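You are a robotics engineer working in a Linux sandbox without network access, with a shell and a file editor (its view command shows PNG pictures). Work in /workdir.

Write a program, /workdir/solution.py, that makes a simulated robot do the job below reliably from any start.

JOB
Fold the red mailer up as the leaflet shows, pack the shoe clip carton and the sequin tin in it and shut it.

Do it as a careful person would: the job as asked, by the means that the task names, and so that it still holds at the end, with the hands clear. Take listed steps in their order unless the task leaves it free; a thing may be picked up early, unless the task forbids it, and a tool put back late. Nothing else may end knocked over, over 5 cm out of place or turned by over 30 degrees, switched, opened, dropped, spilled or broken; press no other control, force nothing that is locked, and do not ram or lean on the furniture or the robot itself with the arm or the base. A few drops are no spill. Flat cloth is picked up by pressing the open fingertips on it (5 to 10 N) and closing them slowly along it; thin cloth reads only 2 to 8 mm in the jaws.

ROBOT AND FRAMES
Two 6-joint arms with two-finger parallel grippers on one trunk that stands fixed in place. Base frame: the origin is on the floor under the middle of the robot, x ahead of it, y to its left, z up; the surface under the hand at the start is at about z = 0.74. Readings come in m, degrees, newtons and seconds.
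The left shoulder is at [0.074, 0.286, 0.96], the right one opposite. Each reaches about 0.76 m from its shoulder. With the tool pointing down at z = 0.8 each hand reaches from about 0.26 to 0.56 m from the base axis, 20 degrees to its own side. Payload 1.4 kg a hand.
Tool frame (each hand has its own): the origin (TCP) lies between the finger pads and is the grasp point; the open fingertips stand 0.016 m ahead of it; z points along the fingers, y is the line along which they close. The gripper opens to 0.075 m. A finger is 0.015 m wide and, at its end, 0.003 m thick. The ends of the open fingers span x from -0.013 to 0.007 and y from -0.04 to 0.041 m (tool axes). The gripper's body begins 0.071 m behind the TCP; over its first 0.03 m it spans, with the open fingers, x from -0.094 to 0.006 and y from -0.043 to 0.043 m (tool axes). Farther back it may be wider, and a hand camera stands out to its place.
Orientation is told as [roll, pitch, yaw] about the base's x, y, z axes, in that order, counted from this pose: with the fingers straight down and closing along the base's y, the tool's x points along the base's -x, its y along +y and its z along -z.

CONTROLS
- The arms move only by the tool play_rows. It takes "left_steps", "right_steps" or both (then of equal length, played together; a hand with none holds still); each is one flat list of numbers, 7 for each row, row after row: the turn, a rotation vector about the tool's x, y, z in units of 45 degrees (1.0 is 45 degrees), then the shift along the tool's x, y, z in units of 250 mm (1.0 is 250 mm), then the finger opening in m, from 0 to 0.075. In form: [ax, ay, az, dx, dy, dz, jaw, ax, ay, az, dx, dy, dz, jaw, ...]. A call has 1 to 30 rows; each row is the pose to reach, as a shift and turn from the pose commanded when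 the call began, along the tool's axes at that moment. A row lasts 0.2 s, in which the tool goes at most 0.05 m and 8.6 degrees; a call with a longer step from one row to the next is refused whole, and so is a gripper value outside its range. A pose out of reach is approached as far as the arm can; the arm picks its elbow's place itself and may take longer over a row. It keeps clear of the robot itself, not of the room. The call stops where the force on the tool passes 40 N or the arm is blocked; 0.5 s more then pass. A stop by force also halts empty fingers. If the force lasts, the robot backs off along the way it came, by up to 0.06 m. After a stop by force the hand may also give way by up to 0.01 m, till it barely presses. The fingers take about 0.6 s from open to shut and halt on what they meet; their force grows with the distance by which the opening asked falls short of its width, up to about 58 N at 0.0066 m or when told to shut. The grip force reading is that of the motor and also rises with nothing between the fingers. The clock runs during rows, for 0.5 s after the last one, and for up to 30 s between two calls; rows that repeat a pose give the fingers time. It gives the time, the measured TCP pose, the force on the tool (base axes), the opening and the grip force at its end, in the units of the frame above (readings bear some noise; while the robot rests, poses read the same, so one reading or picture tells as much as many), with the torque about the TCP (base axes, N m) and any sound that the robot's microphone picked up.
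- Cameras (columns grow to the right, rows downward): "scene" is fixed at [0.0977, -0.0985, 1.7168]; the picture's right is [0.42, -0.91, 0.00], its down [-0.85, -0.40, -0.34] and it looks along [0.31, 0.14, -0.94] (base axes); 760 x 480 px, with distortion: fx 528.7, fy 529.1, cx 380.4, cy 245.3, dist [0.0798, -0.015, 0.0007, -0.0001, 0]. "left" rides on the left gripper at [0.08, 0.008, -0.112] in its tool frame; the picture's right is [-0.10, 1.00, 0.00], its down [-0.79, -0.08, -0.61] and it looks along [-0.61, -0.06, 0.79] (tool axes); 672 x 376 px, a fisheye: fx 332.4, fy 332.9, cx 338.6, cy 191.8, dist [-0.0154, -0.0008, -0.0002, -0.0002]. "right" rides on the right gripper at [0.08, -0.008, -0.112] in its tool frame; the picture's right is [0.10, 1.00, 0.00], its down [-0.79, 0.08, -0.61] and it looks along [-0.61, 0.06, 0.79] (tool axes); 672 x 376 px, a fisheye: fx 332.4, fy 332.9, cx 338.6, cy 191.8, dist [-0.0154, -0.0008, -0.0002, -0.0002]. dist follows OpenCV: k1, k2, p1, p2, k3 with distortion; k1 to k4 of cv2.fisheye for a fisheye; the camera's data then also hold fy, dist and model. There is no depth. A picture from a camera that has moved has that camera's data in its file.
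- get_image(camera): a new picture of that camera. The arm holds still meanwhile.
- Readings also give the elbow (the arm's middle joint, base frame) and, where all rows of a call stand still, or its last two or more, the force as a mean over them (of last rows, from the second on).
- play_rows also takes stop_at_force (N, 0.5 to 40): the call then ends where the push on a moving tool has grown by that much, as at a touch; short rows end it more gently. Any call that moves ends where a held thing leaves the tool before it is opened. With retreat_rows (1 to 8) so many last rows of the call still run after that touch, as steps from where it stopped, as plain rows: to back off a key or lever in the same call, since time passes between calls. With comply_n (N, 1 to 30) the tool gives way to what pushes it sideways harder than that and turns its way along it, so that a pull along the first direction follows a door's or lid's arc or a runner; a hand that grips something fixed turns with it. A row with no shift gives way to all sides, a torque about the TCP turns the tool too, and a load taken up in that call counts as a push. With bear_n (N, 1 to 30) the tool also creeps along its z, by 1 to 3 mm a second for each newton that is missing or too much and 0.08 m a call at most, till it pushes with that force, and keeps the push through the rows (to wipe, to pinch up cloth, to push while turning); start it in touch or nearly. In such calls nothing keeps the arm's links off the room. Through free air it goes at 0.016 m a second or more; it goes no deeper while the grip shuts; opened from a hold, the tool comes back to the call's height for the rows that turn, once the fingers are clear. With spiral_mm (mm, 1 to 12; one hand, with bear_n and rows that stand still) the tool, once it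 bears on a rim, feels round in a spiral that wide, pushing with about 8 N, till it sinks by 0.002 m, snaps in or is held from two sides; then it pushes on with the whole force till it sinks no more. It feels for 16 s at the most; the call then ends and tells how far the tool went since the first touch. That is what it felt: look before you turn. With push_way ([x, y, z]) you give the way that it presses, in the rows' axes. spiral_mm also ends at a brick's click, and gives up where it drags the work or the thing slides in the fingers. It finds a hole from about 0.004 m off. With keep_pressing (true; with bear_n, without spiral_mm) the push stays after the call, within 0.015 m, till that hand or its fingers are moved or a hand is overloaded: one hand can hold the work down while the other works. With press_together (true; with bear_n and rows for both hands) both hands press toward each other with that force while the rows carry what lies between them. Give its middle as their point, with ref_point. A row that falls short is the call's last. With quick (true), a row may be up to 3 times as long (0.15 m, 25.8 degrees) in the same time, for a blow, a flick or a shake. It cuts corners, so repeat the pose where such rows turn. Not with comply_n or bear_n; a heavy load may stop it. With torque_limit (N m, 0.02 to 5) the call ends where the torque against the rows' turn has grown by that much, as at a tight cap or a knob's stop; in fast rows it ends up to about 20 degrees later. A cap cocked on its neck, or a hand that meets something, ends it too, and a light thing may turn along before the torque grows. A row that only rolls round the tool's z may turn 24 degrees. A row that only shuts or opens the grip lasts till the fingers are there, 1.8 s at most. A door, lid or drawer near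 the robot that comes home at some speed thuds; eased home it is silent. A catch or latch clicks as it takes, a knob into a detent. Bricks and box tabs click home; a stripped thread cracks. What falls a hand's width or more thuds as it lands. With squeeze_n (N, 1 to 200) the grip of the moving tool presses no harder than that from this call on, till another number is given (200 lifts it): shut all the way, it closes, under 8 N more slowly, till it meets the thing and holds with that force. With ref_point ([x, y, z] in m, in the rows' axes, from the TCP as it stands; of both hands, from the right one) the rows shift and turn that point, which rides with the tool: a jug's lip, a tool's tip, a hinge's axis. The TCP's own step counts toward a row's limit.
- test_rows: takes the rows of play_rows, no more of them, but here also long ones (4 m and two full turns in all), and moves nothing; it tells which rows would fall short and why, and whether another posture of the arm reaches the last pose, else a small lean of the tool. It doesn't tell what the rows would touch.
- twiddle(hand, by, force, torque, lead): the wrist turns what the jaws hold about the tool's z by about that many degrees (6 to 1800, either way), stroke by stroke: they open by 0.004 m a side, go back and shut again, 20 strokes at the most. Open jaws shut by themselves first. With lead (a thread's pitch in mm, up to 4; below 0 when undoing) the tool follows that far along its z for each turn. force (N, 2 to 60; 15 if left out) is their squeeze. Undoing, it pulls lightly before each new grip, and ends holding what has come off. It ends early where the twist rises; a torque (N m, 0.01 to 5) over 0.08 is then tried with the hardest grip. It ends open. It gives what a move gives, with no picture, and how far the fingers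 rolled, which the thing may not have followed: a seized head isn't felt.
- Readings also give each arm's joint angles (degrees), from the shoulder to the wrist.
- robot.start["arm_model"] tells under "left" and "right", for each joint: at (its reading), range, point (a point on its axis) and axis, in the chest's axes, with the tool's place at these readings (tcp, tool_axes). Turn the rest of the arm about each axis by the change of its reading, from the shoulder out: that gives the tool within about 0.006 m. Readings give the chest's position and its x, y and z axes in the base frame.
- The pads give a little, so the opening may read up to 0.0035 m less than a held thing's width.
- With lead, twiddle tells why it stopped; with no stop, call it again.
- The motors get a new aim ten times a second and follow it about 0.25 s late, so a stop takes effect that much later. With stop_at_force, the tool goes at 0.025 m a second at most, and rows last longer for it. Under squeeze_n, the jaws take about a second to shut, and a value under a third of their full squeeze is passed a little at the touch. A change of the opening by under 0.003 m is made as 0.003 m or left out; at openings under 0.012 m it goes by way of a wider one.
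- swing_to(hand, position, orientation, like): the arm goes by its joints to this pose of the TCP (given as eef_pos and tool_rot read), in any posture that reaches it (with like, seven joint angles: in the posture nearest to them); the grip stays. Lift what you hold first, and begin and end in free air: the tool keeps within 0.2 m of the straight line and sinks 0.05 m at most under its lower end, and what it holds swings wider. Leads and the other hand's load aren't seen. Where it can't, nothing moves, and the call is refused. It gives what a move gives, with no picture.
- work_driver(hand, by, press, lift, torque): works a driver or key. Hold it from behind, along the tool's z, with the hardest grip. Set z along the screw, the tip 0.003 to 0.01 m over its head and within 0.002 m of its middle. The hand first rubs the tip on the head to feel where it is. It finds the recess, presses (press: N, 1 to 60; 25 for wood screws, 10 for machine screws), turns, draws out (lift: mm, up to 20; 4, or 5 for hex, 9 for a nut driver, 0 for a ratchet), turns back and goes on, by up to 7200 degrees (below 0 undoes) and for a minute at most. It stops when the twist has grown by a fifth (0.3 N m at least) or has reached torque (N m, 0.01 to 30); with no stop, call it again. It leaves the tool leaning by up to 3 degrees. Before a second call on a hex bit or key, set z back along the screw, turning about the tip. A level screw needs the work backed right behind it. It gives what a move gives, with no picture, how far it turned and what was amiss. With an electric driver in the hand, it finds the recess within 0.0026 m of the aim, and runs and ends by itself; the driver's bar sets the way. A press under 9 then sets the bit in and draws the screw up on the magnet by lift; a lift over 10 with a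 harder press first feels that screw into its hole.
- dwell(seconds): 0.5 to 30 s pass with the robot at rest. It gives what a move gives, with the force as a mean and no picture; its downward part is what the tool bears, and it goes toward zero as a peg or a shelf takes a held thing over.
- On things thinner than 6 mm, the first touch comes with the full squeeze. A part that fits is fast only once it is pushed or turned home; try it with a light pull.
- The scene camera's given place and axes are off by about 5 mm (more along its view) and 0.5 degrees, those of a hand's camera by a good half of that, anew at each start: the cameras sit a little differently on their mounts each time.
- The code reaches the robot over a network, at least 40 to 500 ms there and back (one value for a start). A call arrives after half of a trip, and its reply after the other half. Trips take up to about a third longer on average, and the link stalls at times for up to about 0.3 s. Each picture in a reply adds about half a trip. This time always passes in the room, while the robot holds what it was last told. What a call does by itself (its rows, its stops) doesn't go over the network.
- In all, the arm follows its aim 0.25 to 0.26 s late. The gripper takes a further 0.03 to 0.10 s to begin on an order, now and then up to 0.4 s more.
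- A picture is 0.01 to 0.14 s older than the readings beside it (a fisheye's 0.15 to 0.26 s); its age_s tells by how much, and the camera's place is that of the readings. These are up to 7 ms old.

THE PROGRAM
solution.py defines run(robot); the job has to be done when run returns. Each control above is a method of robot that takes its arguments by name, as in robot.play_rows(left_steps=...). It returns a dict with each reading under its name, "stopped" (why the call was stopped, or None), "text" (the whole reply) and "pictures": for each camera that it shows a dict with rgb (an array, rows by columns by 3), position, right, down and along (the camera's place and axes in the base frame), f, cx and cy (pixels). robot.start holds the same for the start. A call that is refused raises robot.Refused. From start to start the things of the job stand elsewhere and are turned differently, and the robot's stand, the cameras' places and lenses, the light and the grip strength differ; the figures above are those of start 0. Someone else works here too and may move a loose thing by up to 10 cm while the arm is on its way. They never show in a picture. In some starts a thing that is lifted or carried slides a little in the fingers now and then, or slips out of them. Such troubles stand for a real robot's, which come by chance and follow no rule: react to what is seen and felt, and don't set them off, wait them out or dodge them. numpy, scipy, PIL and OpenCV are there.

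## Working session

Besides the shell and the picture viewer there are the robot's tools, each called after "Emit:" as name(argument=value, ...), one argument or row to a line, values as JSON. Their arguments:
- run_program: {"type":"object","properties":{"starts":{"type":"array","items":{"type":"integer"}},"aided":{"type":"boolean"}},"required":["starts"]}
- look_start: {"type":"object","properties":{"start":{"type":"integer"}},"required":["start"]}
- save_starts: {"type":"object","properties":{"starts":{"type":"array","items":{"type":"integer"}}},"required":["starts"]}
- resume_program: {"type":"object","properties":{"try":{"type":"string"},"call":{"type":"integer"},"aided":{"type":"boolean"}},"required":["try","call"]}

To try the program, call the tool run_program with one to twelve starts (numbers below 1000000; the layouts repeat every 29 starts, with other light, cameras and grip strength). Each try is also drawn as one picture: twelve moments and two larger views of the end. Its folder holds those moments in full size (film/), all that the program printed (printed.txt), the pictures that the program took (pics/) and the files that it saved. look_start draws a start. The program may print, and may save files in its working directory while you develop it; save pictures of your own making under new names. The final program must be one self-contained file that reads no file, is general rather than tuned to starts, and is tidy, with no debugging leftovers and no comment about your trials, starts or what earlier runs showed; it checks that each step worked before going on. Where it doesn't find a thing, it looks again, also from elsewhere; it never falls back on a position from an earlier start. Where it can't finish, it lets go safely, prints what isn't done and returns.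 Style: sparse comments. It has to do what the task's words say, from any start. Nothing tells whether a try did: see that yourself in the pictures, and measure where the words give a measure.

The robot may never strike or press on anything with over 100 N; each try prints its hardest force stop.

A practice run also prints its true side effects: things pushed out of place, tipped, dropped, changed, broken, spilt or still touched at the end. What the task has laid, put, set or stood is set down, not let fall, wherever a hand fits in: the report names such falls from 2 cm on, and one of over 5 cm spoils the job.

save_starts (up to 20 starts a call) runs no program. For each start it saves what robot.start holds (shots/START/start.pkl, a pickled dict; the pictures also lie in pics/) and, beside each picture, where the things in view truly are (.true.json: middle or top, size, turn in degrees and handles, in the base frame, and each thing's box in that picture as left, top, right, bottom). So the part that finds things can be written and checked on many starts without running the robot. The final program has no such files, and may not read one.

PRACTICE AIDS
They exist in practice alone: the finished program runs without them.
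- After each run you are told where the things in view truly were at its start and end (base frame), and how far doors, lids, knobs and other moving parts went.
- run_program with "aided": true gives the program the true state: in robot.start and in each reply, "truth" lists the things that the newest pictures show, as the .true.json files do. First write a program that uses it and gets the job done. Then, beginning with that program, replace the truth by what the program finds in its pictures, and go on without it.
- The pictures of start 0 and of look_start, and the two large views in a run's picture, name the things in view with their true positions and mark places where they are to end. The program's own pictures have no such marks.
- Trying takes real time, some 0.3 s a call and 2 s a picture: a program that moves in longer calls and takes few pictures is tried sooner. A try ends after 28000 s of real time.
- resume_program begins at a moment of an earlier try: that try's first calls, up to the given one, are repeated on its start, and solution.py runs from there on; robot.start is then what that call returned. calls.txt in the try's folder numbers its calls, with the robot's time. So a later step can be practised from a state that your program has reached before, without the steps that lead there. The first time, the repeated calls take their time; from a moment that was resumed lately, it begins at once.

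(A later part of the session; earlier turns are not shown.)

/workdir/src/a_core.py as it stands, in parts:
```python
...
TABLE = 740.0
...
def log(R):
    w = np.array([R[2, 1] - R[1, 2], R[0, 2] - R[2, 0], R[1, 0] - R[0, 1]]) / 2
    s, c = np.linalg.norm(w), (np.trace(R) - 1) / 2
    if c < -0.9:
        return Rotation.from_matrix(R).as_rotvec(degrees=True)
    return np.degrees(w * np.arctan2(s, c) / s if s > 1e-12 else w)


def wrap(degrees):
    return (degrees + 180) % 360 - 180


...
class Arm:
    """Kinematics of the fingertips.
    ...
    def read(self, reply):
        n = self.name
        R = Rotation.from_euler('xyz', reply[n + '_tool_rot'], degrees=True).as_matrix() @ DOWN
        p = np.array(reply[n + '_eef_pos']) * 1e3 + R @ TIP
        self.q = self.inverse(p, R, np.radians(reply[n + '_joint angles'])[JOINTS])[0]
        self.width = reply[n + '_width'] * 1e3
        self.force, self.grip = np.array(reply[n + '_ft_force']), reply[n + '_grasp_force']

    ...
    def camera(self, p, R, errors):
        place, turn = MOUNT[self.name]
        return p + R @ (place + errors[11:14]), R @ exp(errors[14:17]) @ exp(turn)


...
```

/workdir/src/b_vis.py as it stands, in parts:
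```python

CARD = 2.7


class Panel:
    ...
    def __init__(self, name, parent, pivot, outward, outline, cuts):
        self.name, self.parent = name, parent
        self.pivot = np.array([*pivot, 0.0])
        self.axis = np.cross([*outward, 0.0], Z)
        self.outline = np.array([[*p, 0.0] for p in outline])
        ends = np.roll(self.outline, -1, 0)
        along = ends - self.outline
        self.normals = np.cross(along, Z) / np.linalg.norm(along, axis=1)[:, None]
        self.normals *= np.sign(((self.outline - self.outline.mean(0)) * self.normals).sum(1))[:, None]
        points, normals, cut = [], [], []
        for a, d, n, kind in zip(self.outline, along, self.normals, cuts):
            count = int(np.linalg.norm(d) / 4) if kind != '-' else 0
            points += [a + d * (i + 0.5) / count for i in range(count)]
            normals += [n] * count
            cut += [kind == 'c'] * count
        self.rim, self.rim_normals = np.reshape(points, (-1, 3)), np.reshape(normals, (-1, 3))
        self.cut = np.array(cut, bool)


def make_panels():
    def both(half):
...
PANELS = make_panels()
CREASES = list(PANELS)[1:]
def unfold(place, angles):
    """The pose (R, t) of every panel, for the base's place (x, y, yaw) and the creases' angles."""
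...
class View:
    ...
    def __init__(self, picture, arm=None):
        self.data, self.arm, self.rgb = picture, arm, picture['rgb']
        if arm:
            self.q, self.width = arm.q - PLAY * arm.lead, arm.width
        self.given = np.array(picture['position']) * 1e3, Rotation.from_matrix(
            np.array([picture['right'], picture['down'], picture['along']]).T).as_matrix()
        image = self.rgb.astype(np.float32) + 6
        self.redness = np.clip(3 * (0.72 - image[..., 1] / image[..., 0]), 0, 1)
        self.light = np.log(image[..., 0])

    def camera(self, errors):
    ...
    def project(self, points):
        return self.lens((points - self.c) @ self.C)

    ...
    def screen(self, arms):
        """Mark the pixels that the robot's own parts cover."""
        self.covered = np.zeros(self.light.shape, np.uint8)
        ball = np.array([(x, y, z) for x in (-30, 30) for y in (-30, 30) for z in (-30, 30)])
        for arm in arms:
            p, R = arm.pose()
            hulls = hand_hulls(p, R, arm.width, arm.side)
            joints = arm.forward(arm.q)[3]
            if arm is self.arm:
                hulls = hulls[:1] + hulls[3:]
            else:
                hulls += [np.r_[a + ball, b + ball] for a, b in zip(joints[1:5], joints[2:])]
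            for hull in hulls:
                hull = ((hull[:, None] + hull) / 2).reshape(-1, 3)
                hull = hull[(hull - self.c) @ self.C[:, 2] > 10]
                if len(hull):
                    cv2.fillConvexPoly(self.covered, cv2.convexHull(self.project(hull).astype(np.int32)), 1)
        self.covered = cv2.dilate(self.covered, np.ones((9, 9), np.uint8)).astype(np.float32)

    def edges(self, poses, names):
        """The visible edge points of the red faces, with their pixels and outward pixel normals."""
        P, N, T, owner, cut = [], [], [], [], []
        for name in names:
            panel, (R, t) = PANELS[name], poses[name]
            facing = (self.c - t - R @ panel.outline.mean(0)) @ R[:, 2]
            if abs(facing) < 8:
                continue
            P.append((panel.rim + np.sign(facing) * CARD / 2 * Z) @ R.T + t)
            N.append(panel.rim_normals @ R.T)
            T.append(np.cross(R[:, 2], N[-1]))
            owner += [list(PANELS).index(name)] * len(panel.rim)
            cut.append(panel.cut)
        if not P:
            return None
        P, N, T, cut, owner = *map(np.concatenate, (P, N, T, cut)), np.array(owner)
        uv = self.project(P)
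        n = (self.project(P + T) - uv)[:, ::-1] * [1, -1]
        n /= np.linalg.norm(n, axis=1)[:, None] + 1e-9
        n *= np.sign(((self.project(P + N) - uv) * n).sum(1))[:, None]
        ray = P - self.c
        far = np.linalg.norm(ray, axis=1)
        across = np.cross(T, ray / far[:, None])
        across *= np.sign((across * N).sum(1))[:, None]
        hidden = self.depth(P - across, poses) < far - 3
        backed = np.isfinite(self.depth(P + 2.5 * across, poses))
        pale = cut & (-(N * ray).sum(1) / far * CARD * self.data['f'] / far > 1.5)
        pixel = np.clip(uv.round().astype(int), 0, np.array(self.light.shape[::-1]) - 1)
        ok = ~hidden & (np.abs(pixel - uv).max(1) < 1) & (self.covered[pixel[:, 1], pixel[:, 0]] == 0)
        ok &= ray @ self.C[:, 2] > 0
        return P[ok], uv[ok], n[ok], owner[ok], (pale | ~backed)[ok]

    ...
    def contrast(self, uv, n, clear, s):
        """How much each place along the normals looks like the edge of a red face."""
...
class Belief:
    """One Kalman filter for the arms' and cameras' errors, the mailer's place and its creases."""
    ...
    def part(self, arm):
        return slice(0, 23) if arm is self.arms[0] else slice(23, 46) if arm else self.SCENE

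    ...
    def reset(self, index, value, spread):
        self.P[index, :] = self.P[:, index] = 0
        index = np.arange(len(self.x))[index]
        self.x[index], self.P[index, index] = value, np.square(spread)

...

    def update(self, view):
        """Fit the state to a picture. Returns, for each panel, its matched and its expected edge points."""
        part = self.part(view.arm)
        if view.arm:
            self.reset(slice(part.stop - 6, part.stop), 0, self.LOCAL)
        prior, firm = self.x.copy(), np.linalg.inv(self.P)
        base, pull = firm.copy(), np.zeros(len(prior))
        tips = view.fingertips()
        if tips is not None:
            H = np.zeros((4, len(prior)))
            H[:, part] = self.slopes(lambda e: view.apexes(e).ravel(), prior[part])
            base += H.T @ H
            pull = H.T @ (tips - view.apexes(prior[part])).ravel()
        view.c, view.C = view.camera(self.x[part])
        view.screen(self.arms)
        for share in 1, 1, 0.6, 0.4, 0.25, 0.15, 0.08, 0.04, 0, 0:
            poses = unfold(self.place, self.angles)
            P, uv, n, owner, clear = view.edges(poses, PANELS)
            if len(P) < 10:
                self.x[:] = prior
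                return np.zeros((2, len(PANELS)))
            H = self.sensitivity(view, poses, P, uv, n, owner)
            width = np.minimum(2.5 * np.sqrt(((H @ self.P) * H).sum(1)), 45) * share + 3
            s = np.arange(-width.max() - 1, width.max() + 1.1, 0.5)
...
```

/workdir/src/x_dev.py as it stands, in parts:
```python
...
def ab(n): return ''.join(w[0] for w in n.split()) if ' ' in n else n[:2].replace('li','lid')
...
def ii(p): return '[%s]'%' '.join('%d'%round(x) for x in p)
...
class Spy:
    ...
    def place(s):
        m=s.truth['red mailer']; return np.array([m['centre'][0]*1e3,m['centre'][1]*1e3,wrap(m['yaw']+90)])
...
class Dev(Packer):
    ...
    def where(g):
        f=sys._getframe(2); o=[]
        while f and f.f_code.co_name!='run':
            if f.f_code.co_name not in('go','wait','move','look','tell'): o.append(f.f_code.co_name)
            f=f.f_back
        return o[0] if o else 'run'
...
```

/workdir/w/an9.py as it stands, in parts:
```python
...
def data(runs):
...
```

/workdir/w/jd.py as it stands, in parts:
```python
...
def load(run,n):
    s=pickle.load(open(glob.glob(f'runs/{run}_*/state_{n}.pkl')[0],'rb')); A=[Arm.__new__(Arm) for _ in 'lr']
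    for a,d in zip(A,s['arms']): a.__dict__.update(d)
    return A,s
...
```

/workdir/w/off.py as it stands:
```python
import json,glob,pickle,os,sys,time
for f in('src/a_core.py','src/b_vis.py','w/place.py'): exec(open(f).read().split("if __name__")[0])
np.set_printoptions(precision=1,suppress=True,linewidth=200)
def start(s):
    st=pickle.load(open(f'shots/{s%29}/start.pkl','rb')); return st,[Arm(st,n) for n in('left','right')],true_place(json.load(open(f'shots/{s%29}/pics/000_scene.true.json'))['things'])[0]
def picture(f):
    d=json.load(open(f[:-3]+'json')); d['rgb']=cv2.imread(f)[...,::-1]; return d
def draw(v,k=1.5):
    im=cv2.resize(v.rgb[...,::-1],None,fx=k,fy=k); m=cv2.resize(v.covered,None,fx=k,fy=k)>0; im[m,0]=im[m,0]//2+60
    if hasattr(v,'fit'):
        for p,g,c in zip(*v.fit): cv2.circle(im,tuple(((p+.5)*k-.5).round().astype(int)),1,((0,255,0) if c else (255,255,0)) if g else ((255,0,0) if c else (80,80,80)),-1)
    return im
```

```bash
cd /workdir; grep -n "def setup" -A22 old/v1/x_dev.py | cut -c1-260; grep -n "def drag" -A32 old/v1/y_steps.py | cut -c1-260; cat w/e45.py; cat w/d20.py | head -30 | cut -c1-240
```

```text
55:    def setup(g):
56-        g.b.reset(g.b.PLACE,g.robot.place(),[5,5,1.5]); P,O=g.P,g.O
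57-        for a in g.arms: g.anchor(a)
58-        for u,v,z,yaw,lean,tw in((20,130,120,0,10,90),(60,120,90,30,35,110),(-20,110,60,-30,45,80),(-40,135,70,-85,5,90),(40,130,50,-10,25,170)):
59-            g.move({a:[To(P(u,a.side*v,z+10),O(a.side*yaw,lean,a.side*tw),OPEN),To(P(u,a.side*v,z),step=5)] for a in g.arms},hold=2)
60-            for a in g.arms: g.learn(a); g.look(a)
61-        g.show('setup %s'%g.b.place)
62-    def pry(g,pin,bearing,yaw,phi,w,N=18,jaw=None,out=0):
63-        e=g.F(np.cos(np.radians(bearing)),np.sin(np.radians(bearing)),0); T=rot(np.cross(e,Z),phi); d=w/2*T@e; f=-N*Z
64-        return To(g.P(*pin,2.7+6*abs(np.sin(np.radians(out))))+d,T@rot(e,out)@g.O(yaw,0,0),jaw,np.r_[f,np.cross(-d,f)*(0.2 if phi<0 else 1)])
65-    def strain(g,a):
66-        J=np.array([a.torques(a.q,np.r_[e,0,0,0]) for e in np.eye(3)]).T
67-        d=(a.sent-a.q-a.band()); w=1/(a.slack[0]*STIFFNESS+50)
68-        return rot(Z,-g.b.place[2])@np.linalg.lstsq(J*w[:,None],d*STIFFNESS*w,rcond=None)[0]
69-    def prise(g,a,pin,bearing,yaw,phi,N=16,sq=8):
70-        roll=lambda phi,w,**k:g.pry(pin,bearing,yaw,phi,w,N=np.interp(phi,[15,40],[N,10]),**k); w=roll(-2,75)
71-        g.move({a:[To(w.p+40*Z,w.R,75),To(w.p+8*Z,step=8),To(w.p,step=4),w]},hold=1)
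72-        g.move({a:[roll(-2,71,jaw=0)]},hold=5,squeeze_n=sq); g.show('sq w%.1f g%.1f'%(a.width,a.grip),a)
73-        for f in np.arange(phi%12 or 12,phi+1,12):
74-            g.move({a:[roll(f,a.width)]},8); g.show('r%d w%.1f g%.1f'%(f,a.width,a.grip),a)
75-        g.move({a:[To(jaw=75),To(load=0*Z),To(a.aim[0]-40*a.aim[1][:,2],step=15)]},squeeze_n=200); g.show('off',a)
76-    def onto(g,name,point,R,ang,crease,force=0,side=-1,jaw=0,extra=0*Z,gap=0):
77-        poses=unfold(g.b.place,ang); Rp,t=poses[name]; pan=PANELS[name]; n=side*Rp[:,2]; p=Rp@np.r_[point,side*CARD/2]+t
47:def drag(g,goal,v=118,H=stance(0,15,90)):
48-    goal=np.array(goal,float)
49-    def at(place,a,z): return To(np.r_[place[:2],TABLE]+rot(Z,place[2])@[0,a.side*v,z],rot(Z,place[2])@np.diag([1,a.side,1])@H@np.diag([1,a.side,1]),0)
50-    p0=g.b.place.copy()
51-    g.move({a:[at(p0,a,40),To(at(p0,a,8).p,step=10),To(at(p0,a,3).p,step=4),To(load=-6*Z)] for a in g.arms},hold=1)
52-    aim=p0.copy()
53-    for i in range(3):
54-        sync(g); d=goal-g.b.place
55-        if np.abs(d).max()<2: break
56-        n=int(abs(d[2])//8)+1; ps=[aim+d*(k+1)/n for k in range(n)]; aim=ps[-1]
57-        g.move({a:[at(p,a,3) for p in ps] for a in g.arms},10,hold=1); g.show('drag',*g.arms)
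58-    g.move({a:lift_off(a,40) for a in g.arms}); sync(g); g.show('dragged')
59-def front_wall(g,rest):
60-    L,R=g.arms; P,O=g.P,g.O; B=rot(Z,g.b.place[2]); Rt=B@tilt(92,27,42)
61-    def front(t):
62-        T=B@rot(Y,t); r=np.interp(t,[70,100],[58.5,47]); over=np.interp(t,[70,100],[13,0]); v=-55
63-        M=np.interp(t,[rest,36,70],[0,380,270]); k=np.interp(t,[20,60,100,150],[35,10,0,-20])
64-        e=P(-51.5,v,1.35)+T@[-r,0,-1.35]; over=min(over,(e[2]-TABLE-11)/-Rt[2,2])
65-        return To(e+over*Rt[:,2]-25*Rt[:,1],Rt,50,M/r*T@[np.tan(np.radians(k)),0,1]),T
66-    w=slack(front,rest); H=B@tilt(-30,-16,-38)
67-    g.move({R:[To(P(-90,-150,110),Rt,50),To(w.p+g.F(-12,0,60)),To(w.p+g.F(-12,0,8),step=10)],L:[To(P(0,80,100),H,0),To(P(12,15,50))]}); 
68-    g.move({L:g.hold(12,15,H,20)},hold=1); sync(g); w=slack(front,rest)
69-    g.move({R:[To(w.p+g.F(-8,0,0))]},4,hold=1); g.show('ready',R,L)
70-    g.move({R:[w]},4); g.show('under',R)
71-    g.sweep(R,front,[rest,25,38,55,78,102,125,142,150],limit=2,also=[L]); g.wait(4); g.look(None,0); g.show('w')
72-    g.move({R:[slack(front,t) for t in(140,120,100,75)]},12); g.show('rest',R)
73-    g.move({R:[To(R.aim[0]-60*Rt[:,2])],L:lift_off(L)+[To(L.aim[0]+g.F(0,50,90))]}); park(g); g.look(None,0); g.show('front done')
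74-def slant(T,beta,toe): return T@[-cd(toe)*sd(beta),-cd(toe)*cd(beta),sd(toe)]
75-def lift(t):
76-    r,v,beta,toe,M,k=table([(0,100,62,-32,-20,0,0),(12,101,61,-22,-22,380,0),(30,103,59,-6,-23,380,0),(45,104,58,7,-19,340,0),(70,104,58,20,-6,270,0),(90,104,58,24,4,270,0),(120,100,58,22,14,270,8)],t)
77-    T=rot(Y,-t); R=aimed(slant(T,beta,toe),-rot(Y,-min(t,70+(t-70)*.7))[:,2])
78-    p=V(51.5,v,1.35)+T@[r,0,-1.35]; p[2]=max(p[2],3.3)
79-    return To(p-37.5*R[:,1],R,75,M/r*T@[-np.tan(np.radians(k)),0,1]),T
def item(g,n):
    t=g.robot.truth[n]; return np.array(t['centre'])*1e3+np.r_[g.more['off'][:2],0],t['yaw']
def show(g):
    for n in 'shoe clip carton','sequin tin': t=g.robot.truth[n]; print('  ',n[:4],ii(np.array(t['centre'])*1e3),t['yaw'],t['tilt'])
def run(robot):
    g=Dev(robot); L,R=g.arms
    p,yaw=item(g,'shoe clip carton'); g.take(R,'carton',p,wrap(yaw+180),15); print('w',R.width); g.look(R); show(g)
    g.put_in(R,15,2.7); g.look(R); show(g); g.park(R)
    p,yaw=item(g,'sequin tin'); g.take(L,'tin',p,0,15); print('w',L.width); g.look(L); show(g)
    g.put_in(L,15,19.7); g.park(L); g.look(L,None); show(g)
    g.grip_front(R); g.carry(R,(415,0,0)); g.go({R:[To(load=-10*Z)]}); g.look(L); g.wing(L); g.park(L); g.look(L)
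exec(open('w/dry.py').read())
import json,glob
g=Dry((400,0,0))
for a in g.arms: a.errors[:]=0
for n in range(29):
    T={}
    for f in glob.glob('shots/%d/pics/*.true.json'%n):
        t=json.load(open(f)); t=t if isinstance(t,list) else [v for v in t.values() if isinstance(v,list)][0]
        for x in t:
            if isinstance(x,dict): T[x['name']]=x
    o='%2d'%n
    m=T['red mailer']; o+=' M'+ii([m['centre'][0]*1e3,m['centre'][1]*1e3,wrap(m['yaw']+90)])
    for k,a in('shoe clip carton',R),('sequin tin',L):
        if k not in T: o+=' none'; continue
        c=np.array(T[k]['centre'])*1e3; best=[]
        for lean in 0,15,-15,30,-30,45,-45:
            for yaw in (T[k]['yaw'],T[k]['yaw']+180) if a is R else (0,-30,-60):
                Rt=rot(Z,yaw)@rot(Y,-lean)@DOWN; q,ms=a.inverse(vec(c[0],c[1],TABLE+4),Rt,HOME,.15); wr=a.forward(q)[3]
                ext=np.linalg.norm(wr[2]-wr[1])+np.linalg.norm(wr[3]-wr[2])-np.linalg.norm(wr[3]-wr[1])
                if ms<1 and body(a,q)>10: best.append((-min(ext,50),abs(lean),lean,ext))
        b=min(best) if best else None
        o+=' %s%s y%.0f %s'%(k[:2],ii(c[:2]),T[k]['yaw'],'lean%d ext%.0f'%b[2:] if b else 'NONE')
    print(o)
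```

```bash
cd /workdir; python w/d20.py; python - <<'E'
import pickle,numpy as np,cv2
np.set_printoptions(precision=0,suppress=True,linewidth=200)
S=[pickle.load(open('shots/%d/start.pkl'%n,'rb')) for n in range(29)]
for k in 'left_eef_pos','right_eef_pos','left_tool_rot','right_tool_rot':
    a=np.array([s[k] for s in S])*(1e3 if 'pos' in k else 1); print(k,a.min(0),a.max(0))
a=np.array([s['pictures']['scene']['position'] for s in S])*1e3; print(a.min(0),a.max(0))
a=np.array([s['pictures']['scene']['along'] for s in S])*100; print(a.min(0),a.max(0))
a=np.array([s['pictures']['scene']['right'] for s in S])*100; print(a.min(0),a.max(0))
im=[cv2.resize(S[n]['pictures']['scene']['rgb'][...,::-1],(507,320)) for n in (1,3,5,12,14,17,20,23,27)]
cv2.imwrite('w/m0.png',np.vstack([np.hstack(im[i:i+3]) for i in (0,3,6)]))
E
```

```text
 0 M[334 -85 10] sh[344 -351] y165 lean0 ext201 se[370 195] y-64 lean0 ext163
 1 M[305 20 -14] sh[412 -326] y68 lean0 ext165 se[393 295] y-112 lean0 ext157
 2 M[435 -92 -11] sh[517 -404] y-3 lean15 ext89 se[481 206] y-104 lean0 ext60
 3 M[429 121 -19] sh[463 -220] y52 lean0 ext89 se[465 395] y-94 lean0 ext75
 4 M[475 -55 39] sh[548 -405] y-132 lean-30 ext98 se[507 264] y-60 lean0 ext59
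 5 M[474 -1 -21] sh[481 -412] y129 lean0 ext62 se[493 251] y-76 lean0 ext55
 6 M[481 -85 0] sh[569 -346] y46 lean30 ext78 se[539 191] y-94 lean15 ext59
 7 M[392 59 -1] sh[505 -282] y-129 lean0 ext59 se[476 313] y-119 lean0 ext74
 8 M[344 -78 -15] sh[424 -365] y110 lean0 ext140 se[445 215] y-113 lean0 ext97
 9 M[381 36 5] sh[395 -337] y-159 lean0 ext157 se[462 338] y-87 lean0 ext87
10 M[474 -57 -22] sh[477 -355] y-98 lean0 ext111 se[507 218] y-77 lean0 ext50
11 M[476 -13 21] sh[530 -300] y-31 lean15 ext84 se[498 303] y-63 lean0 ext52
12 M[479 -153 -23] sh[482 -505] y-138 lean0 ext80 se[446 175] y-97 lean0 ext85
13 M[474 -22 9] sh[516 -354] y-148 lean15 ext93 se[497 255] y-104 lean0 ext51
14 M[327 -20 -23] sh[359 -271] y-92 lean0 ext224 se[401 363] y-82 lean0 ext144
15 M[344 13 29] sh[451 -297] y67 lean0 ext124 se[421 323] y-93 lean0 ext128
16 M[361 74 31] sh[434 -329] y158 lean0 ext117 se[464 335] y-70 lean0 ext85
17 M[435 -45 6] sh[483 -359] y161 lean0 ext64 se[458 248] y-83 lean0 ext89
18 M[391 64 6] sh[460 -330] y160 lean0 ext91 se[469 316] y-79 lean0 ext81
19 M[432 -6 -16] sh[393 -347] y107 lean0 ext177 se[396 259] y-75 lean0 ext152
20 M[417 18 -26] sh[514 -321] y-44 lean15 ext97 se[516 252] y-116 lean15 ext89
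21 M[487 84 -20] sh[501 -304] y-144 lean0 ext57 se[552 377] y-61 lean15 ext55
22 M[352 -65 25] sh[437 -381] y172 lean0 ext105 se[457 228] y-68 lean0 ext87
23 M[427 -97 -48] sh[412 -420] y-164 lean0 ext125 se[442 244] y-65 lean0 ext104
24 M[436 -59 -8] sh[492 -345] y-6 lean0 ext56 se[473 285] y-121 lean0 ext77
25 M[406 47 -27] sh[427 -261] y-15 lean0 ext124 se[466 338] y-84 lean0 ext83
26 M[452 -48 31] sh[510 -447] y-150 lean15 ext77 se[477 259] y-126 lean0 ext71
27 M[446 -19 -1] sh[442 -406] y-102 lean0 ext132 se[474 296] y-107 lean0 ext76
28 M[401 121 -32] sh[497 -279] y21 lean0 ext55 se[463 408] y-69 lean0 ext74
left_eef_pos [261.  49. 948.] [ 363.  558. 1016.]
right_eef_pos [ 197. -575.  950.] [ 370.  -89. 1019.]
left_tool_rot [-1. -1. -1.] [1. 1. 1.]
right_tool_rot [-1. -1. -1.] [1. 1. 1.]
[-162. -544. 1070.] [ 340.  840. 2185.]
[  8. -88. -99.] [ 67.  49. -19.]
[-90. -99.   0.] [ 95. -30.   0.]
```

View /workdir/w/m0.png

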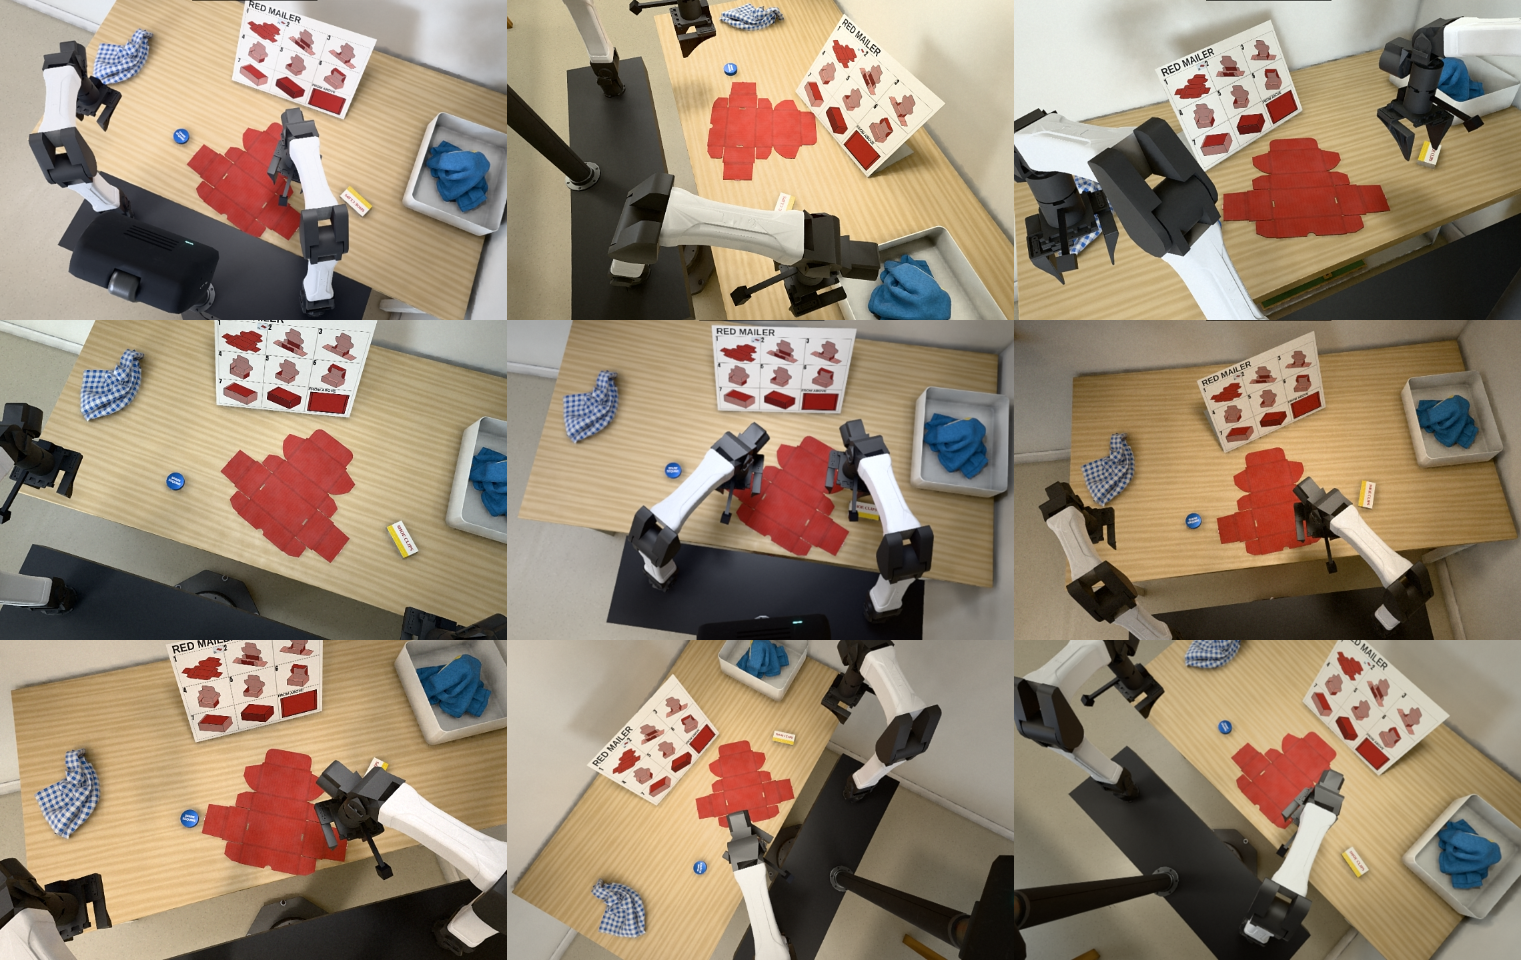

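```bash
cd /workdir; python - <<'E'
import pickle,numpy as np,cv2,glob
S=[pickle.load(open('shots/%d/start.pkl'%n,'rb')) for n in range(29)]
im=[cv2.resize(S[n]['pictures'][c]['rgb'][...,::-1],(504,282)) for n,c in ((1,'right'),(5,'left'),(12,'right'),(14,'right'),(17,'left'),(20,'right'),(23,'left'))]
f=sorted(glob.glob('runs/066_start9/pics/*.png')); print(f)
im+=[cv2.resize(cv2.imread(x),(504,282)) for x in (f[-7],f[-4])]
cv2.imwrite('w/m0.png',np.vstack([np.hstack(im[i:i+3]) for i in (0,3,6)]))
E
```

```text
['runs/066_start9/pics/428_scene.png', 'runs/066_start9/pics/436_right.png', 'runs/066_start9/pics/447_right.png', 'runs/066_start9/pics/459_left.png', 'runs/066_start9/pics/473_left.png', 'runs/066_start9/pics/474_scene.png', 'runs/066_start9/pics/485_left.png', 'runs/066_start9/pics/498_left.png']
```

View /workdir/w/m0.png

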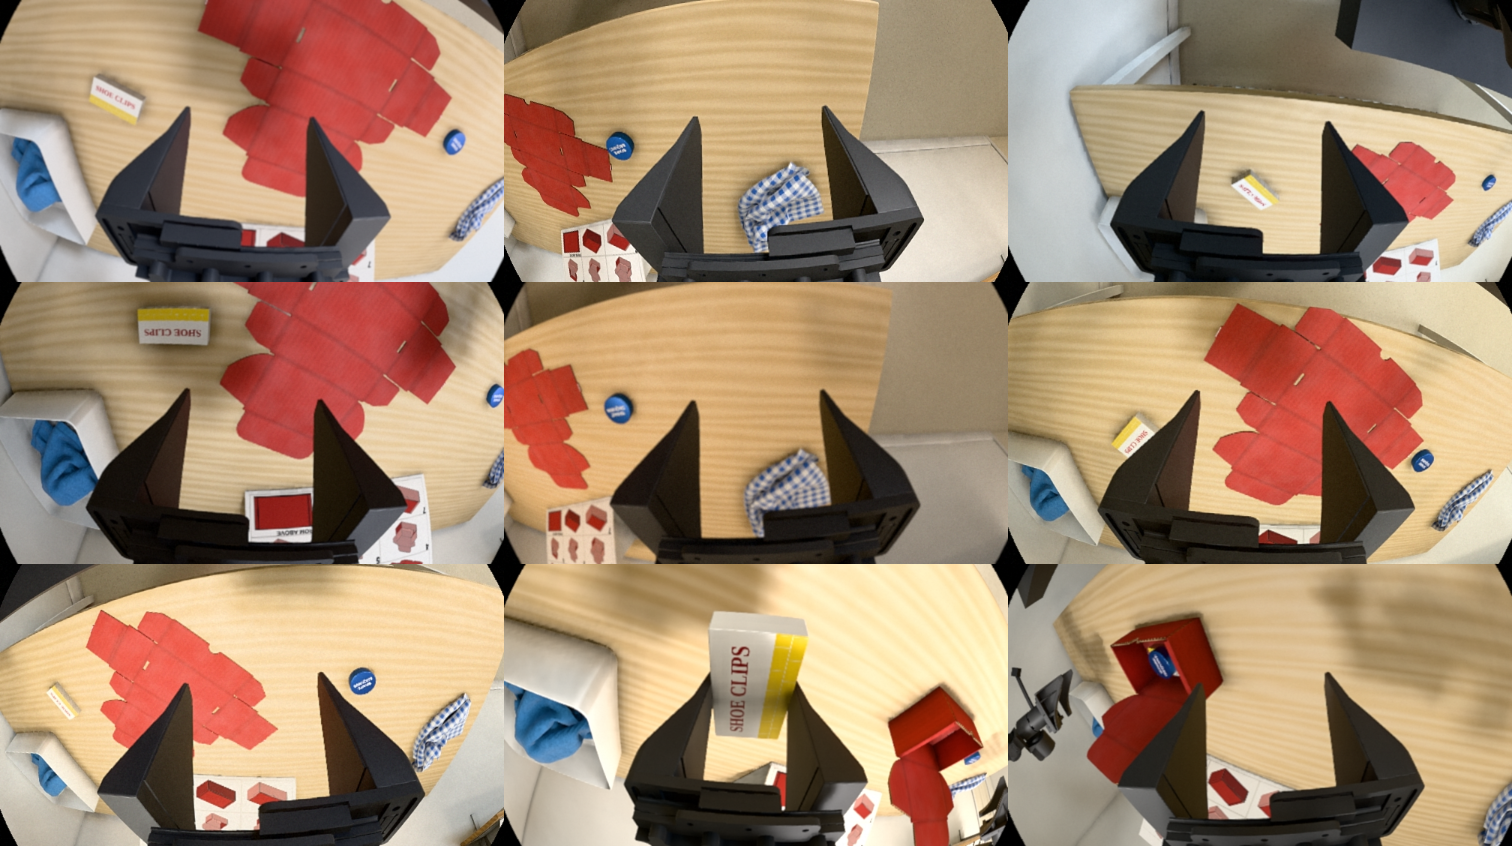

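```bash
cd /workdir; cat w/des.py | head -24 | cut -c1-200; python - <<'E'
import pickle,glob,json,numpy as np
for r in sorted(glob.glob('runs/*/shots.pkl')):
    try: s=pickle.load(open(r,'rb')); print(r[5:8],len(s),len(glob.glob(r[:-9]+'pics/*.png')),len(s[0]['x']),end=' | ')
    except Exception as e: print(r[5:8],'err',end=' | ')
print(); print(json.load(open('runs/074_start9/pics/619_right.json')).keys())
for n in range(29):
    T={}
    for f in glob.glob('shots/%d/pics/*.true.json'%n):
        t=json.load(open(f)); t=t if isinstance(t,list) else [v for v in t.values() if isinstance(v,list)][0]
        for x in t:
            if isinstance(x,dict): T[x['name']]=x
    if n==0: print(T['laundry tub'],T['mailer leaflet'])
    print(n,[(k[:2],T[k]['centre'][:2],T[k].get('yaw')) for k in('laundry tub','mailer leaflet') if k in T],end='; ')
E
```

```text
exec(open('w/off.py').read())
st,(L,R),_=start(27)
def frames(a,q):
    p,Rt,ax,pt=a.forward(q); s=a.side; fw=s*ax[4]
    F=[(p,Rt*[1,s,1]),(pt[5],np.c_[fw,np.cross(-Rt[:,2],fw)*s,-Rt[:,2]]),(pt[3],np.c_[fw,ax[3]*s,np.cross(fw,ax[3])])]
    d=pt[3]-pt[2]; d/=np.linalg.norm(d); F.append((pt[2],np.c_[d,ax[3]*s,np.cross(d,ax[3])]))
    return F
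C0=[('fing',0,1,[4,1,-3],[0,12,-70],4),('slope',0,1,[-2,1,-4],[-68,10,-62],4),('rackA',0,2,[-4,34,-86],[-84,34,-86],10),('rackB',0,0,[-3,-33,-86],[-3,33,-86],10),('rackC',0,0,[-84,-33,-86],[-84,33,-86
('motor',0,0,[-44,0,-115],[-44,0,-170],29),('cam',0,0,[82,2,-137],[82,10,-137],16),('stalk',0,0,[0,0,-132],[70,6,-132],9),
('l5',1,0,[1,5,35],[42,6,31],34),('l4',2,0,[79,-2,-85],[78,0,-55],26),('l4b',2,0,[5,-11,-5],[-20,22,20],38),('l4c',2,0,[0,0,0],[63,10,-15],18),('fore',3,0,[17,-30,45],[230,10,15],30)]
def caps(a,q,jaw):
    F=frames(a,q); o=[]
    for n,f,k,p0,p1,r in C0:
        for s in((1,-1) if k else (1,)):
            o.append((n,*[F[f][0]+F[f][1]@(np.multiply(p,[1,s,1])+Y*jaw/2*s*(k==1)) for p in(p0,p1)],r))
    return [x[0] for x in o],*[np.array([x[i] for x in o]) for i in(1,2,3)]
def seg(a,b,c,d):
    u,v,w=b-a,d-c,a-c; A_=(u*u).sum(-1)+1e-6;B_=(u*v).sum(-1);C_=(v*v).sum(-1)+1e-6;D_=(u*w).sum(-1);E_=(v*w).sum(-1)
    s=np.clip((B_*E_-C_*D_)/(A_*C_-B_*B_+1e-3),0,1); t=np.clip((B_*s+E_)/C_,0,1); s=np.clip((B_*t-D_)/A_,0,1)
    return np.linalg.norm(w+s[...,None]*u-t[...,None]*v,axis=-1)
def gap(c1,c2):
    n,a,b,r=c1; m,c,d,s=c2; D=seg(a[:,None],b[:,None],c[None],d[None])-r[:,None]-s; k=D.argmin()
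    return D.min(),n[k//len(m)]+'/'+m[k%len(m)]
Q0=np.radians([30,40,90,40,80,0])
014 16 19 71 | 015 11 14 71 | 015 13 16 71 | 016 13 16 71 | 017 12 15 71 | 018 12 15 71 | 019 2 2 71 | 021 6 7 71 | 023 1 1 71 | 024 5 6 71 | 025 3 4 71 | 026 5 6 71 | 027 3 4 71 | 029 5 6 71 | 030 4 4 71 | 031 4 4 71 | 033 4 5 71 | 034 1 1 71 | 036 1 2 71 | 037 1 2 71 | 039 1 2 71 | 040 1 2 71 | 042 3 4 71 | 043 2 3 71 | 046 2 2 71 | 047 2 2 71 | 048 2 2 71 | 049 1 2 71 | 050 1 2 71 | 051 2 3 71 | 052 4 5 71 | 053 3 4 71 | 054 1 1 71 | 056 3 4 71 | 057 7 7 71 | 058 8 9 71 | 059 5 6 71 | 060 3 4 71 | 061 10 10 71 | 062 8 9 71 | 063 2 2 71 | 065 6 6 71 | 066 7 8 71 | 067 8 9 71 | 068 5 6 71 | 069 1 2 71 | 070 9 10 71 | 071 9 9 71 | 072 3 4 71 | 074 5 6 71 | 
dict_keys(['position', 'right', 'down', 'along', 'f', 'cx', 'cy', 'fy', 'dist', 'model', 'age_s'])Traceback (most recent call last):
  File "<stdin>", line 12, in <module>
KeyError: 'laundry tub'
```

```bash
cd /workdir; python - <<'E'
s=open('src/b_vis.py').read()
s=s.replace('''        self.cut = np.array(cut, bool)
''','''        self.cut = np.array(cut, bool)
        self.contour = np.concatenate([np.linspace(a, b, int(np.linalg.norm(b - a) / 40) + 1, endpoint=False)
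                                       for a, b in zip(self.outline, ends)])
''')
s=s.replace('''        self.light = np.log(image[..., 0])
''','''        self.colour = np.log(image)
        self.light = self.colour[..., 0].copy()
        wooden = (image[..., 0] > 1.25 * image[..., 2]) & (image[..., 0] > 70)
        self.evidence = np.where(self.redness > 0.6, 1, np.where(wooden, -1, -0.3)).astype(np.float32)
''')
s=s.replace('''        self.covered = cv2.dilate(self.covered, np.ones((9, 9), np.uint8)).astype(np.float32)
''','''        self.covered = cv2.dilate(self.covered, np.ones((9, 9), np.uint8)).astype(np.float32)
        self.evidence *= 1 - self.covered

    def overlap(self, poses):
        """How many square millimetres of the mailer's outline fall on red, less those that do not."""
        contours = [PANELS[name].contour @ R.T + t for name, (R, t) in poses.items()]
        pixels = (8 * self.project(np.concatenate(contours))).astype(np.int32)
        mask = np.zeros(self.light.shape, np.uint8)
        for polygon in np.split(pixels, np.cumsum([len(c) for c in contours])[:-1]):
            cv2.fillPoly(mask, [polygon], 1, shift=3)
        return cv2.mean(self.evidence, mask)[0] * cv2.countNonZero(mask) * self.grain ** 2

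    def support(self, poses, names):
        """How many millimetres of these panels' edges are found, less some for those that are not."""
        _, uv, n, _, clear = self.edges(poses, names)
        found = self.contrast(uv, n, clear, np.arange(-2.5, 3)).max(1, initial=0)
        return 4 * ((np.minimum(2 * found, 1) - 0.4) * np.where(clear, 1, 0.4)).sum()
''')
s=s.replace('''            if abs(facing) < 8:
                continue
''','')
s=s.replace('''            cut.append(panel.cut)
        if not P:
            return None
        P, N, T, cut, owner = *map(np.concatenate, (P, N, T, cut)), np.array(owner)
''','''            cut.append(panel.cut)
            edge_on += [abs(facing) < 8] * len(panel.rim)
        P, N, T, cut, owner = *map(np.concatenate, (P, N, T, cut)), np.array(owner)
''').replace("P, N, T, owner, cut = [], [], [], [], []","P, N, T, owner, cut, edge_on = [], [], [], [], [], []")
s=s.replace("        ok &= ray @ self.C[:, 2] > 0\n","        ok &= (ray @ self.C[:, 2] > 0) & ~np.array(edge_on)\n")
s=s.replace('''    def update(self, view):
        """Fit the state to a picture. Returns, for each panel, its matched and its expected edge points."""''','''    def prepare(self, view):
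        view.c, view.C = view.camera(self.x[self.part(view.arm)])
        view.screen(self.arms)
        view.grain = np.linalg.norm(view.c - [*self.place[:2], TABLE + 30]) / view.data['f']

    def search(self, views, doubtful=(), reach=16):
        """The place and the angles that best explain the red areas, from a wide search."""
        prior = np.r_[self.place, self.angles]

        def worth(x, names=()):
            poses = unfold(x[:3], x[3:])
            away = np.log1p(((x - prior) / 8) ** 2).sum()
            return sum(v.overlap(poses) + (8 * v.support(poses, names) if names else 0) for v in views) - 60 * away

        def climb(x, step):
            best = worth(x)
            while step > 0.9:
                trials = [x + np.r_[step * way, 0 * prior[3:]] for way in np.r_[STEPS, -STEPS]]
                values = [worth(trial) for trial in trials]
                if max(values) > best:
                    x, best = trials[np.argmax(values)], max(values)
                else:
                    step /= 2
            return x

        starts = [prior + np.r_[a * reach, b * reach, c * reach / 4, 0 * prior[3:]] for a, b, c in np.ndindex(3, 3, 3) - np.ones(3)]
        x = max((climb(start, 16) for start in sorted(starts, key=worth)[-1 - reach // 30:]), key=worth)
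        for span in 150, 25:
            for name in doubtful:
                i = 3 + CREASES.index(name)
                names = [name] + [n for n in CREASES if PANELS[n].parent == name]
                angles = x[i] + np.arange(-span, span + 1, 5 if span > 50 else 2.5)
                trials = [np.r_[x[:i], angle, x[i + 1:]] for angle in angles if -25 < angle < 125]
                x = max(trials + [x], key=lambda trial: worth(trial, names))
            x = climb(x, 4)
        return x

    def update(self, view, guess=None):
        """Fit the state to a picture. Returns, for each panel, its matched and its expected edge points."""''')
s=s.replace('''        view.c, view.C = view.camera(self.x[part])
        view.screen(self.arms)
        for share''','''        if guess is not None:
            self.place[:] = guess
        view.c, view.C = view.camera(self.x[part])
        for share''')
s=s.replace("np.ndindex(3, 3, 3) - np.ones(3)","np.indices((3, 3, 3)).reshape(3, -1).T - 1")
s=s.replace("CARD = 2.7\n","CARD = 2.7\nSTEPS = np.array([(1, 0, 0), (0, 1, 0), (0, 0, 0.5), (0.7, 0.7, 0), (0.7, -0.7, 0)])\n")
open('src/b_vis.py','w').write(s)
E
cat > w/data.py <<'E'
import glob,json,pickle,time,sys
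for f in('src/a_core.py','src/b_vis.py','src/c_job.py','src/d_fold.py','src/e_pack.py','src/x_dev.py'): exec(open(f).read())
def samples(first=26,last=999):
    for r in sorted(glob.glob('runs/*/shots.pkl')):
        d=r[:-10]; no=int(d[5:8])
        if not first<=no<=last: continue
        S=pickle.load(open(r,'rb')); pics=sorted(glob.glob(d+'/pics/*.png'),key=lambda f:int(f.split('/')[-1].split('_')[0]))[-len(S):]
        st=pickle.load(open('shots/%d/start.pkl'%(int(d.split('start')[1])%29),'rb')); 
        for s,f in zip(S,pics):
            if s['name'] in f: yield d[5:8],st,s,f
def setup(st,s,f):
    arms=[Arm(st,n) for n in('left','right')]; b=Belief(arms); b.x[:]=s['x']; b.P=s['P'].copy()
    for a,t in zip(arms,s['arms']): a.q,a.lead,a.width=t[:3]; a.load=t[3] if len(t)>3 else a.load
    p=json.load(open(f[:-3]+'json')); p['rgb']=cv2.imread(f)[...,::-1]
    m=s['truth']['red mailer']; place=np.array([m['centre'][0]*1e3,m['centre'][1]*1e3,wrap(m['yaw']+90)])
    return b,View(p,{'left':arms[0],'right':arms[1]}.get(s['name'])),place,s['now']
E
cat > w/d26.py <<'E'
exec(open('w/data.py').read())
rs=np.random.default_rng(1); E=[]
for i,(no,st,s,f) in enumerate(samples(42)):
    if i%int(sys.argv[1]): continue
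    b,v,pl,now=setup(st,s,f); pl=pl+[1.7,-7,0]
    doubt=[n for n,a in zip(CREASES,now) if 12<abs(a) and not(n.endswith(('outer','top','inner')) and now[CREASES.index(n.split()[0]+' inner')]>90) and not (n.endswith('ear') and now[CREASES.index(n.split()[0]+' outer')]>60)]
    doubt=list(rs.permutation(doubt)[:3]); doubt=[n for n in CREASES if n in doubt]
    pri=now+rs.normal(0,2,16)*(abs(now)>3)
    for k,n in enumerate(doubt): pri[CREASES.index(n)]+=rs.normal(0,8) if k else rs.choice([-50,40])
    b.reset(b.PLACE,pl+rs.normal(0,1,3)*[12,12,5],[4,4,2]); b.reset(b.ANGLES,pri,3); b.prepare(v); t=time.time()
    x=b.search([v],doubt); t=time.time()-t; e0=x-np.r_[pl,now]
    b.reset(b.PLACE,x[:3],[4,4,2]); b.reset(b.ANGLES,x[3:],3); c=b.update(v); e=np.r_[b.place-pl,b.angles-now]
    k=[3+CREASES.index(n) for n in doubt]
    if abs(e[:3]).max()>3.5 or (k and abs(e[k]).max()>8): print(no,f.split('/')[-1][:-4],'%.1fs'%t,ii(e0[:3]),ii(e[:3]),' '.join('%s%.0f:%.0f>%.0f>%.0f'%(ab(n),now[j-3],pri[j-3]-now[j-3],e0[j],e[j]) for n,j in zip(doubt,k)),ii(c.sum(1)))
    E.append(t)
print(len(E),np.mean(E))
E
time python w/d26.py 2
```

```text
042 042_scene 0.1s [2 6 0] [2 6 0]  [268 297]
042 104_scene 0.4s [-1 3 1] [-1 5 0] fr15:-50>8>-1 ba71:-5>0>-1 [339 346]
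043 071_scene 0.2s [-2 4 0] [0 5 0] fr16:38>3>-3 [381 388]
047 068_right 0.2s [-18 -16 -3] [-12 -19 -2] fr14:39>39>37 [37 81]
048 075_scene 0.2s [0 3 0] [1 4 0] fr86:-49>3>0 [351 359]
050 082_right 0.2s [-10 -14 0] [-9 -12 0] fr86:38>-80>-75 [124 220]
051 125_scene 0.4s [1 4 0] [2 6 0] fr85:40>0>-0 ba79:11>1>-1 [328 336]
052 135_right 0.3s [3 -2 -1] [2 -2 0] fr85:40>35>37 ba79:-3>-5>-8 [234 324]
057 140_left 0.3s [6 -3 2] [0 -1 0] fr85:-50>-37>-32 ba78:-2>3>-1 [204 242]
058 240_right 0.4s [3 2 -2] [-1 -1 0] fr84:-50>-10>-9 rfe78:16>-76>-79 rbe78:-12>-5>-0 [204 223]
058 256_right 0.4s [5 -3 0] [3 0 0] fr81:-52>-15>-15 ba66:3>3>0 lfe89:14>14>14 [129 141]
059 292_scene 0.5s [-8 0 -2] [-3 0 0] ba67:-47>-2>-1 lfe89:8>11>10 lbe75:3>5>2 [213 226]
060 275_scene 0.4s [0 -1 -1] [0 0 0] ba78:37>-0>-1 lfe89:5>5>4 rbe78:-9>-9>-9 [265 276]
061 156_left 0.4s [-5 8 1] [-4 5 0] fr38:-51>6>4 ba74:8>1>-0 [185 209]
061 180_left 0.3s [1 1 1] [0 4 1] fr29:39>-3>-1 ba66:-11>24>24 [128 162]
062 338_left 0.4s [1 0 -1] [1 0 0] lfe89:-47>-22>-21 lt49:-12>-4>-3 rfe74:-2>-5>-4 [164 187]
062 370_right 0.4s [0 3 2] [1 0 1] lbe75:38>20>19 lo47:-3>2>-0 li46:-1>-1>-1 [189 208]
063 348_scene 0.5s [0 1 -1] [0 0 0] fr86:-51>2>-0 ba83:-2>1>-1 rfe73:-15>-13>-11 [309 325]
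065 365_right 0.5s [-1 1 1] [1 -1 0] ba88:-52>-2>-0 rfe73:3>0>0 rbe78:-22>-22>-22 [183 189]
065 395_right 0.4s [0 -2 -1] [1 -1 0] rbe82:40>40>40 ro36:-1>-1>1 ri19:-3>2>0 [127 137]
066 447_right 0.5s [24 11 -9] [33 9 -10] fr89:-48>-18>-22 ba89:3>3>7 [29 77]
066 473_left 0.3s [33 -4 -5] [31 -2 -5] fr89:38>-57>-55 ba89:18>8>9 [100 198]
067 554_right 0.4s [32 4 4] [27 2 2] fr90:-49>-56>-50 ba90:17>9>12 rw92:-9>-7>-7 [110 190]
067 563_left 0.4s [2 -3 -2] [3 2 0] fr90:40>40>40 lid56:4>4>-0 tu63:-16>-6>-1 [66 87]
068 564_right 0.4s [22 7 -40] [26 8 -41] ba91:37>27>28 lw100:10>10>10 rw92:8>0>1 [22 83]
068 580_right 0.5s [1 3 0] [0 3 0] lid54:-51>4>1 tu31:-8>-15>-15 lw100:2>2>1 [123 127]
070 518_left 0.5s [-5 0 -6] [-1 3 -1] ba91:-52>-19>-10 lid-18:6>13>14 tu70:3>3>-1 [144 175]
070 544_right 0.5s [1 2 0] [1 -2 0] fr90:40>15>15 ba91:3>-2>-1 tu57:4>4>2 [166 188]
071 573_left 0.3s [2 0 3] [0 1 0] fr91:41>1>0 tu57:-9>-9>-1 lw100:-12>-14>-14 [170 178]
072 585_right 0.4s [12 3 -1] [3 -1 0] fr91:42>-28>-21 ba91:10>5>2 tu62:13>-4>0 [138 180]
072 597_right 0.4s [1 2 0] [1 -1 0] fr91:40>8>1 lid35:-6>1>1 rw92:-22>-10>-9 [73 99]
074 620_left 0.4s [1 0 0] [-1 1 0] ba91:-52>8>17 lid92:-4>-9>-6 lw100:-9>-9>-9 [127 144]
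61 0.37477356097737297
real	0m38.677s
user	0m55.634s
sys	0m0.259s
```

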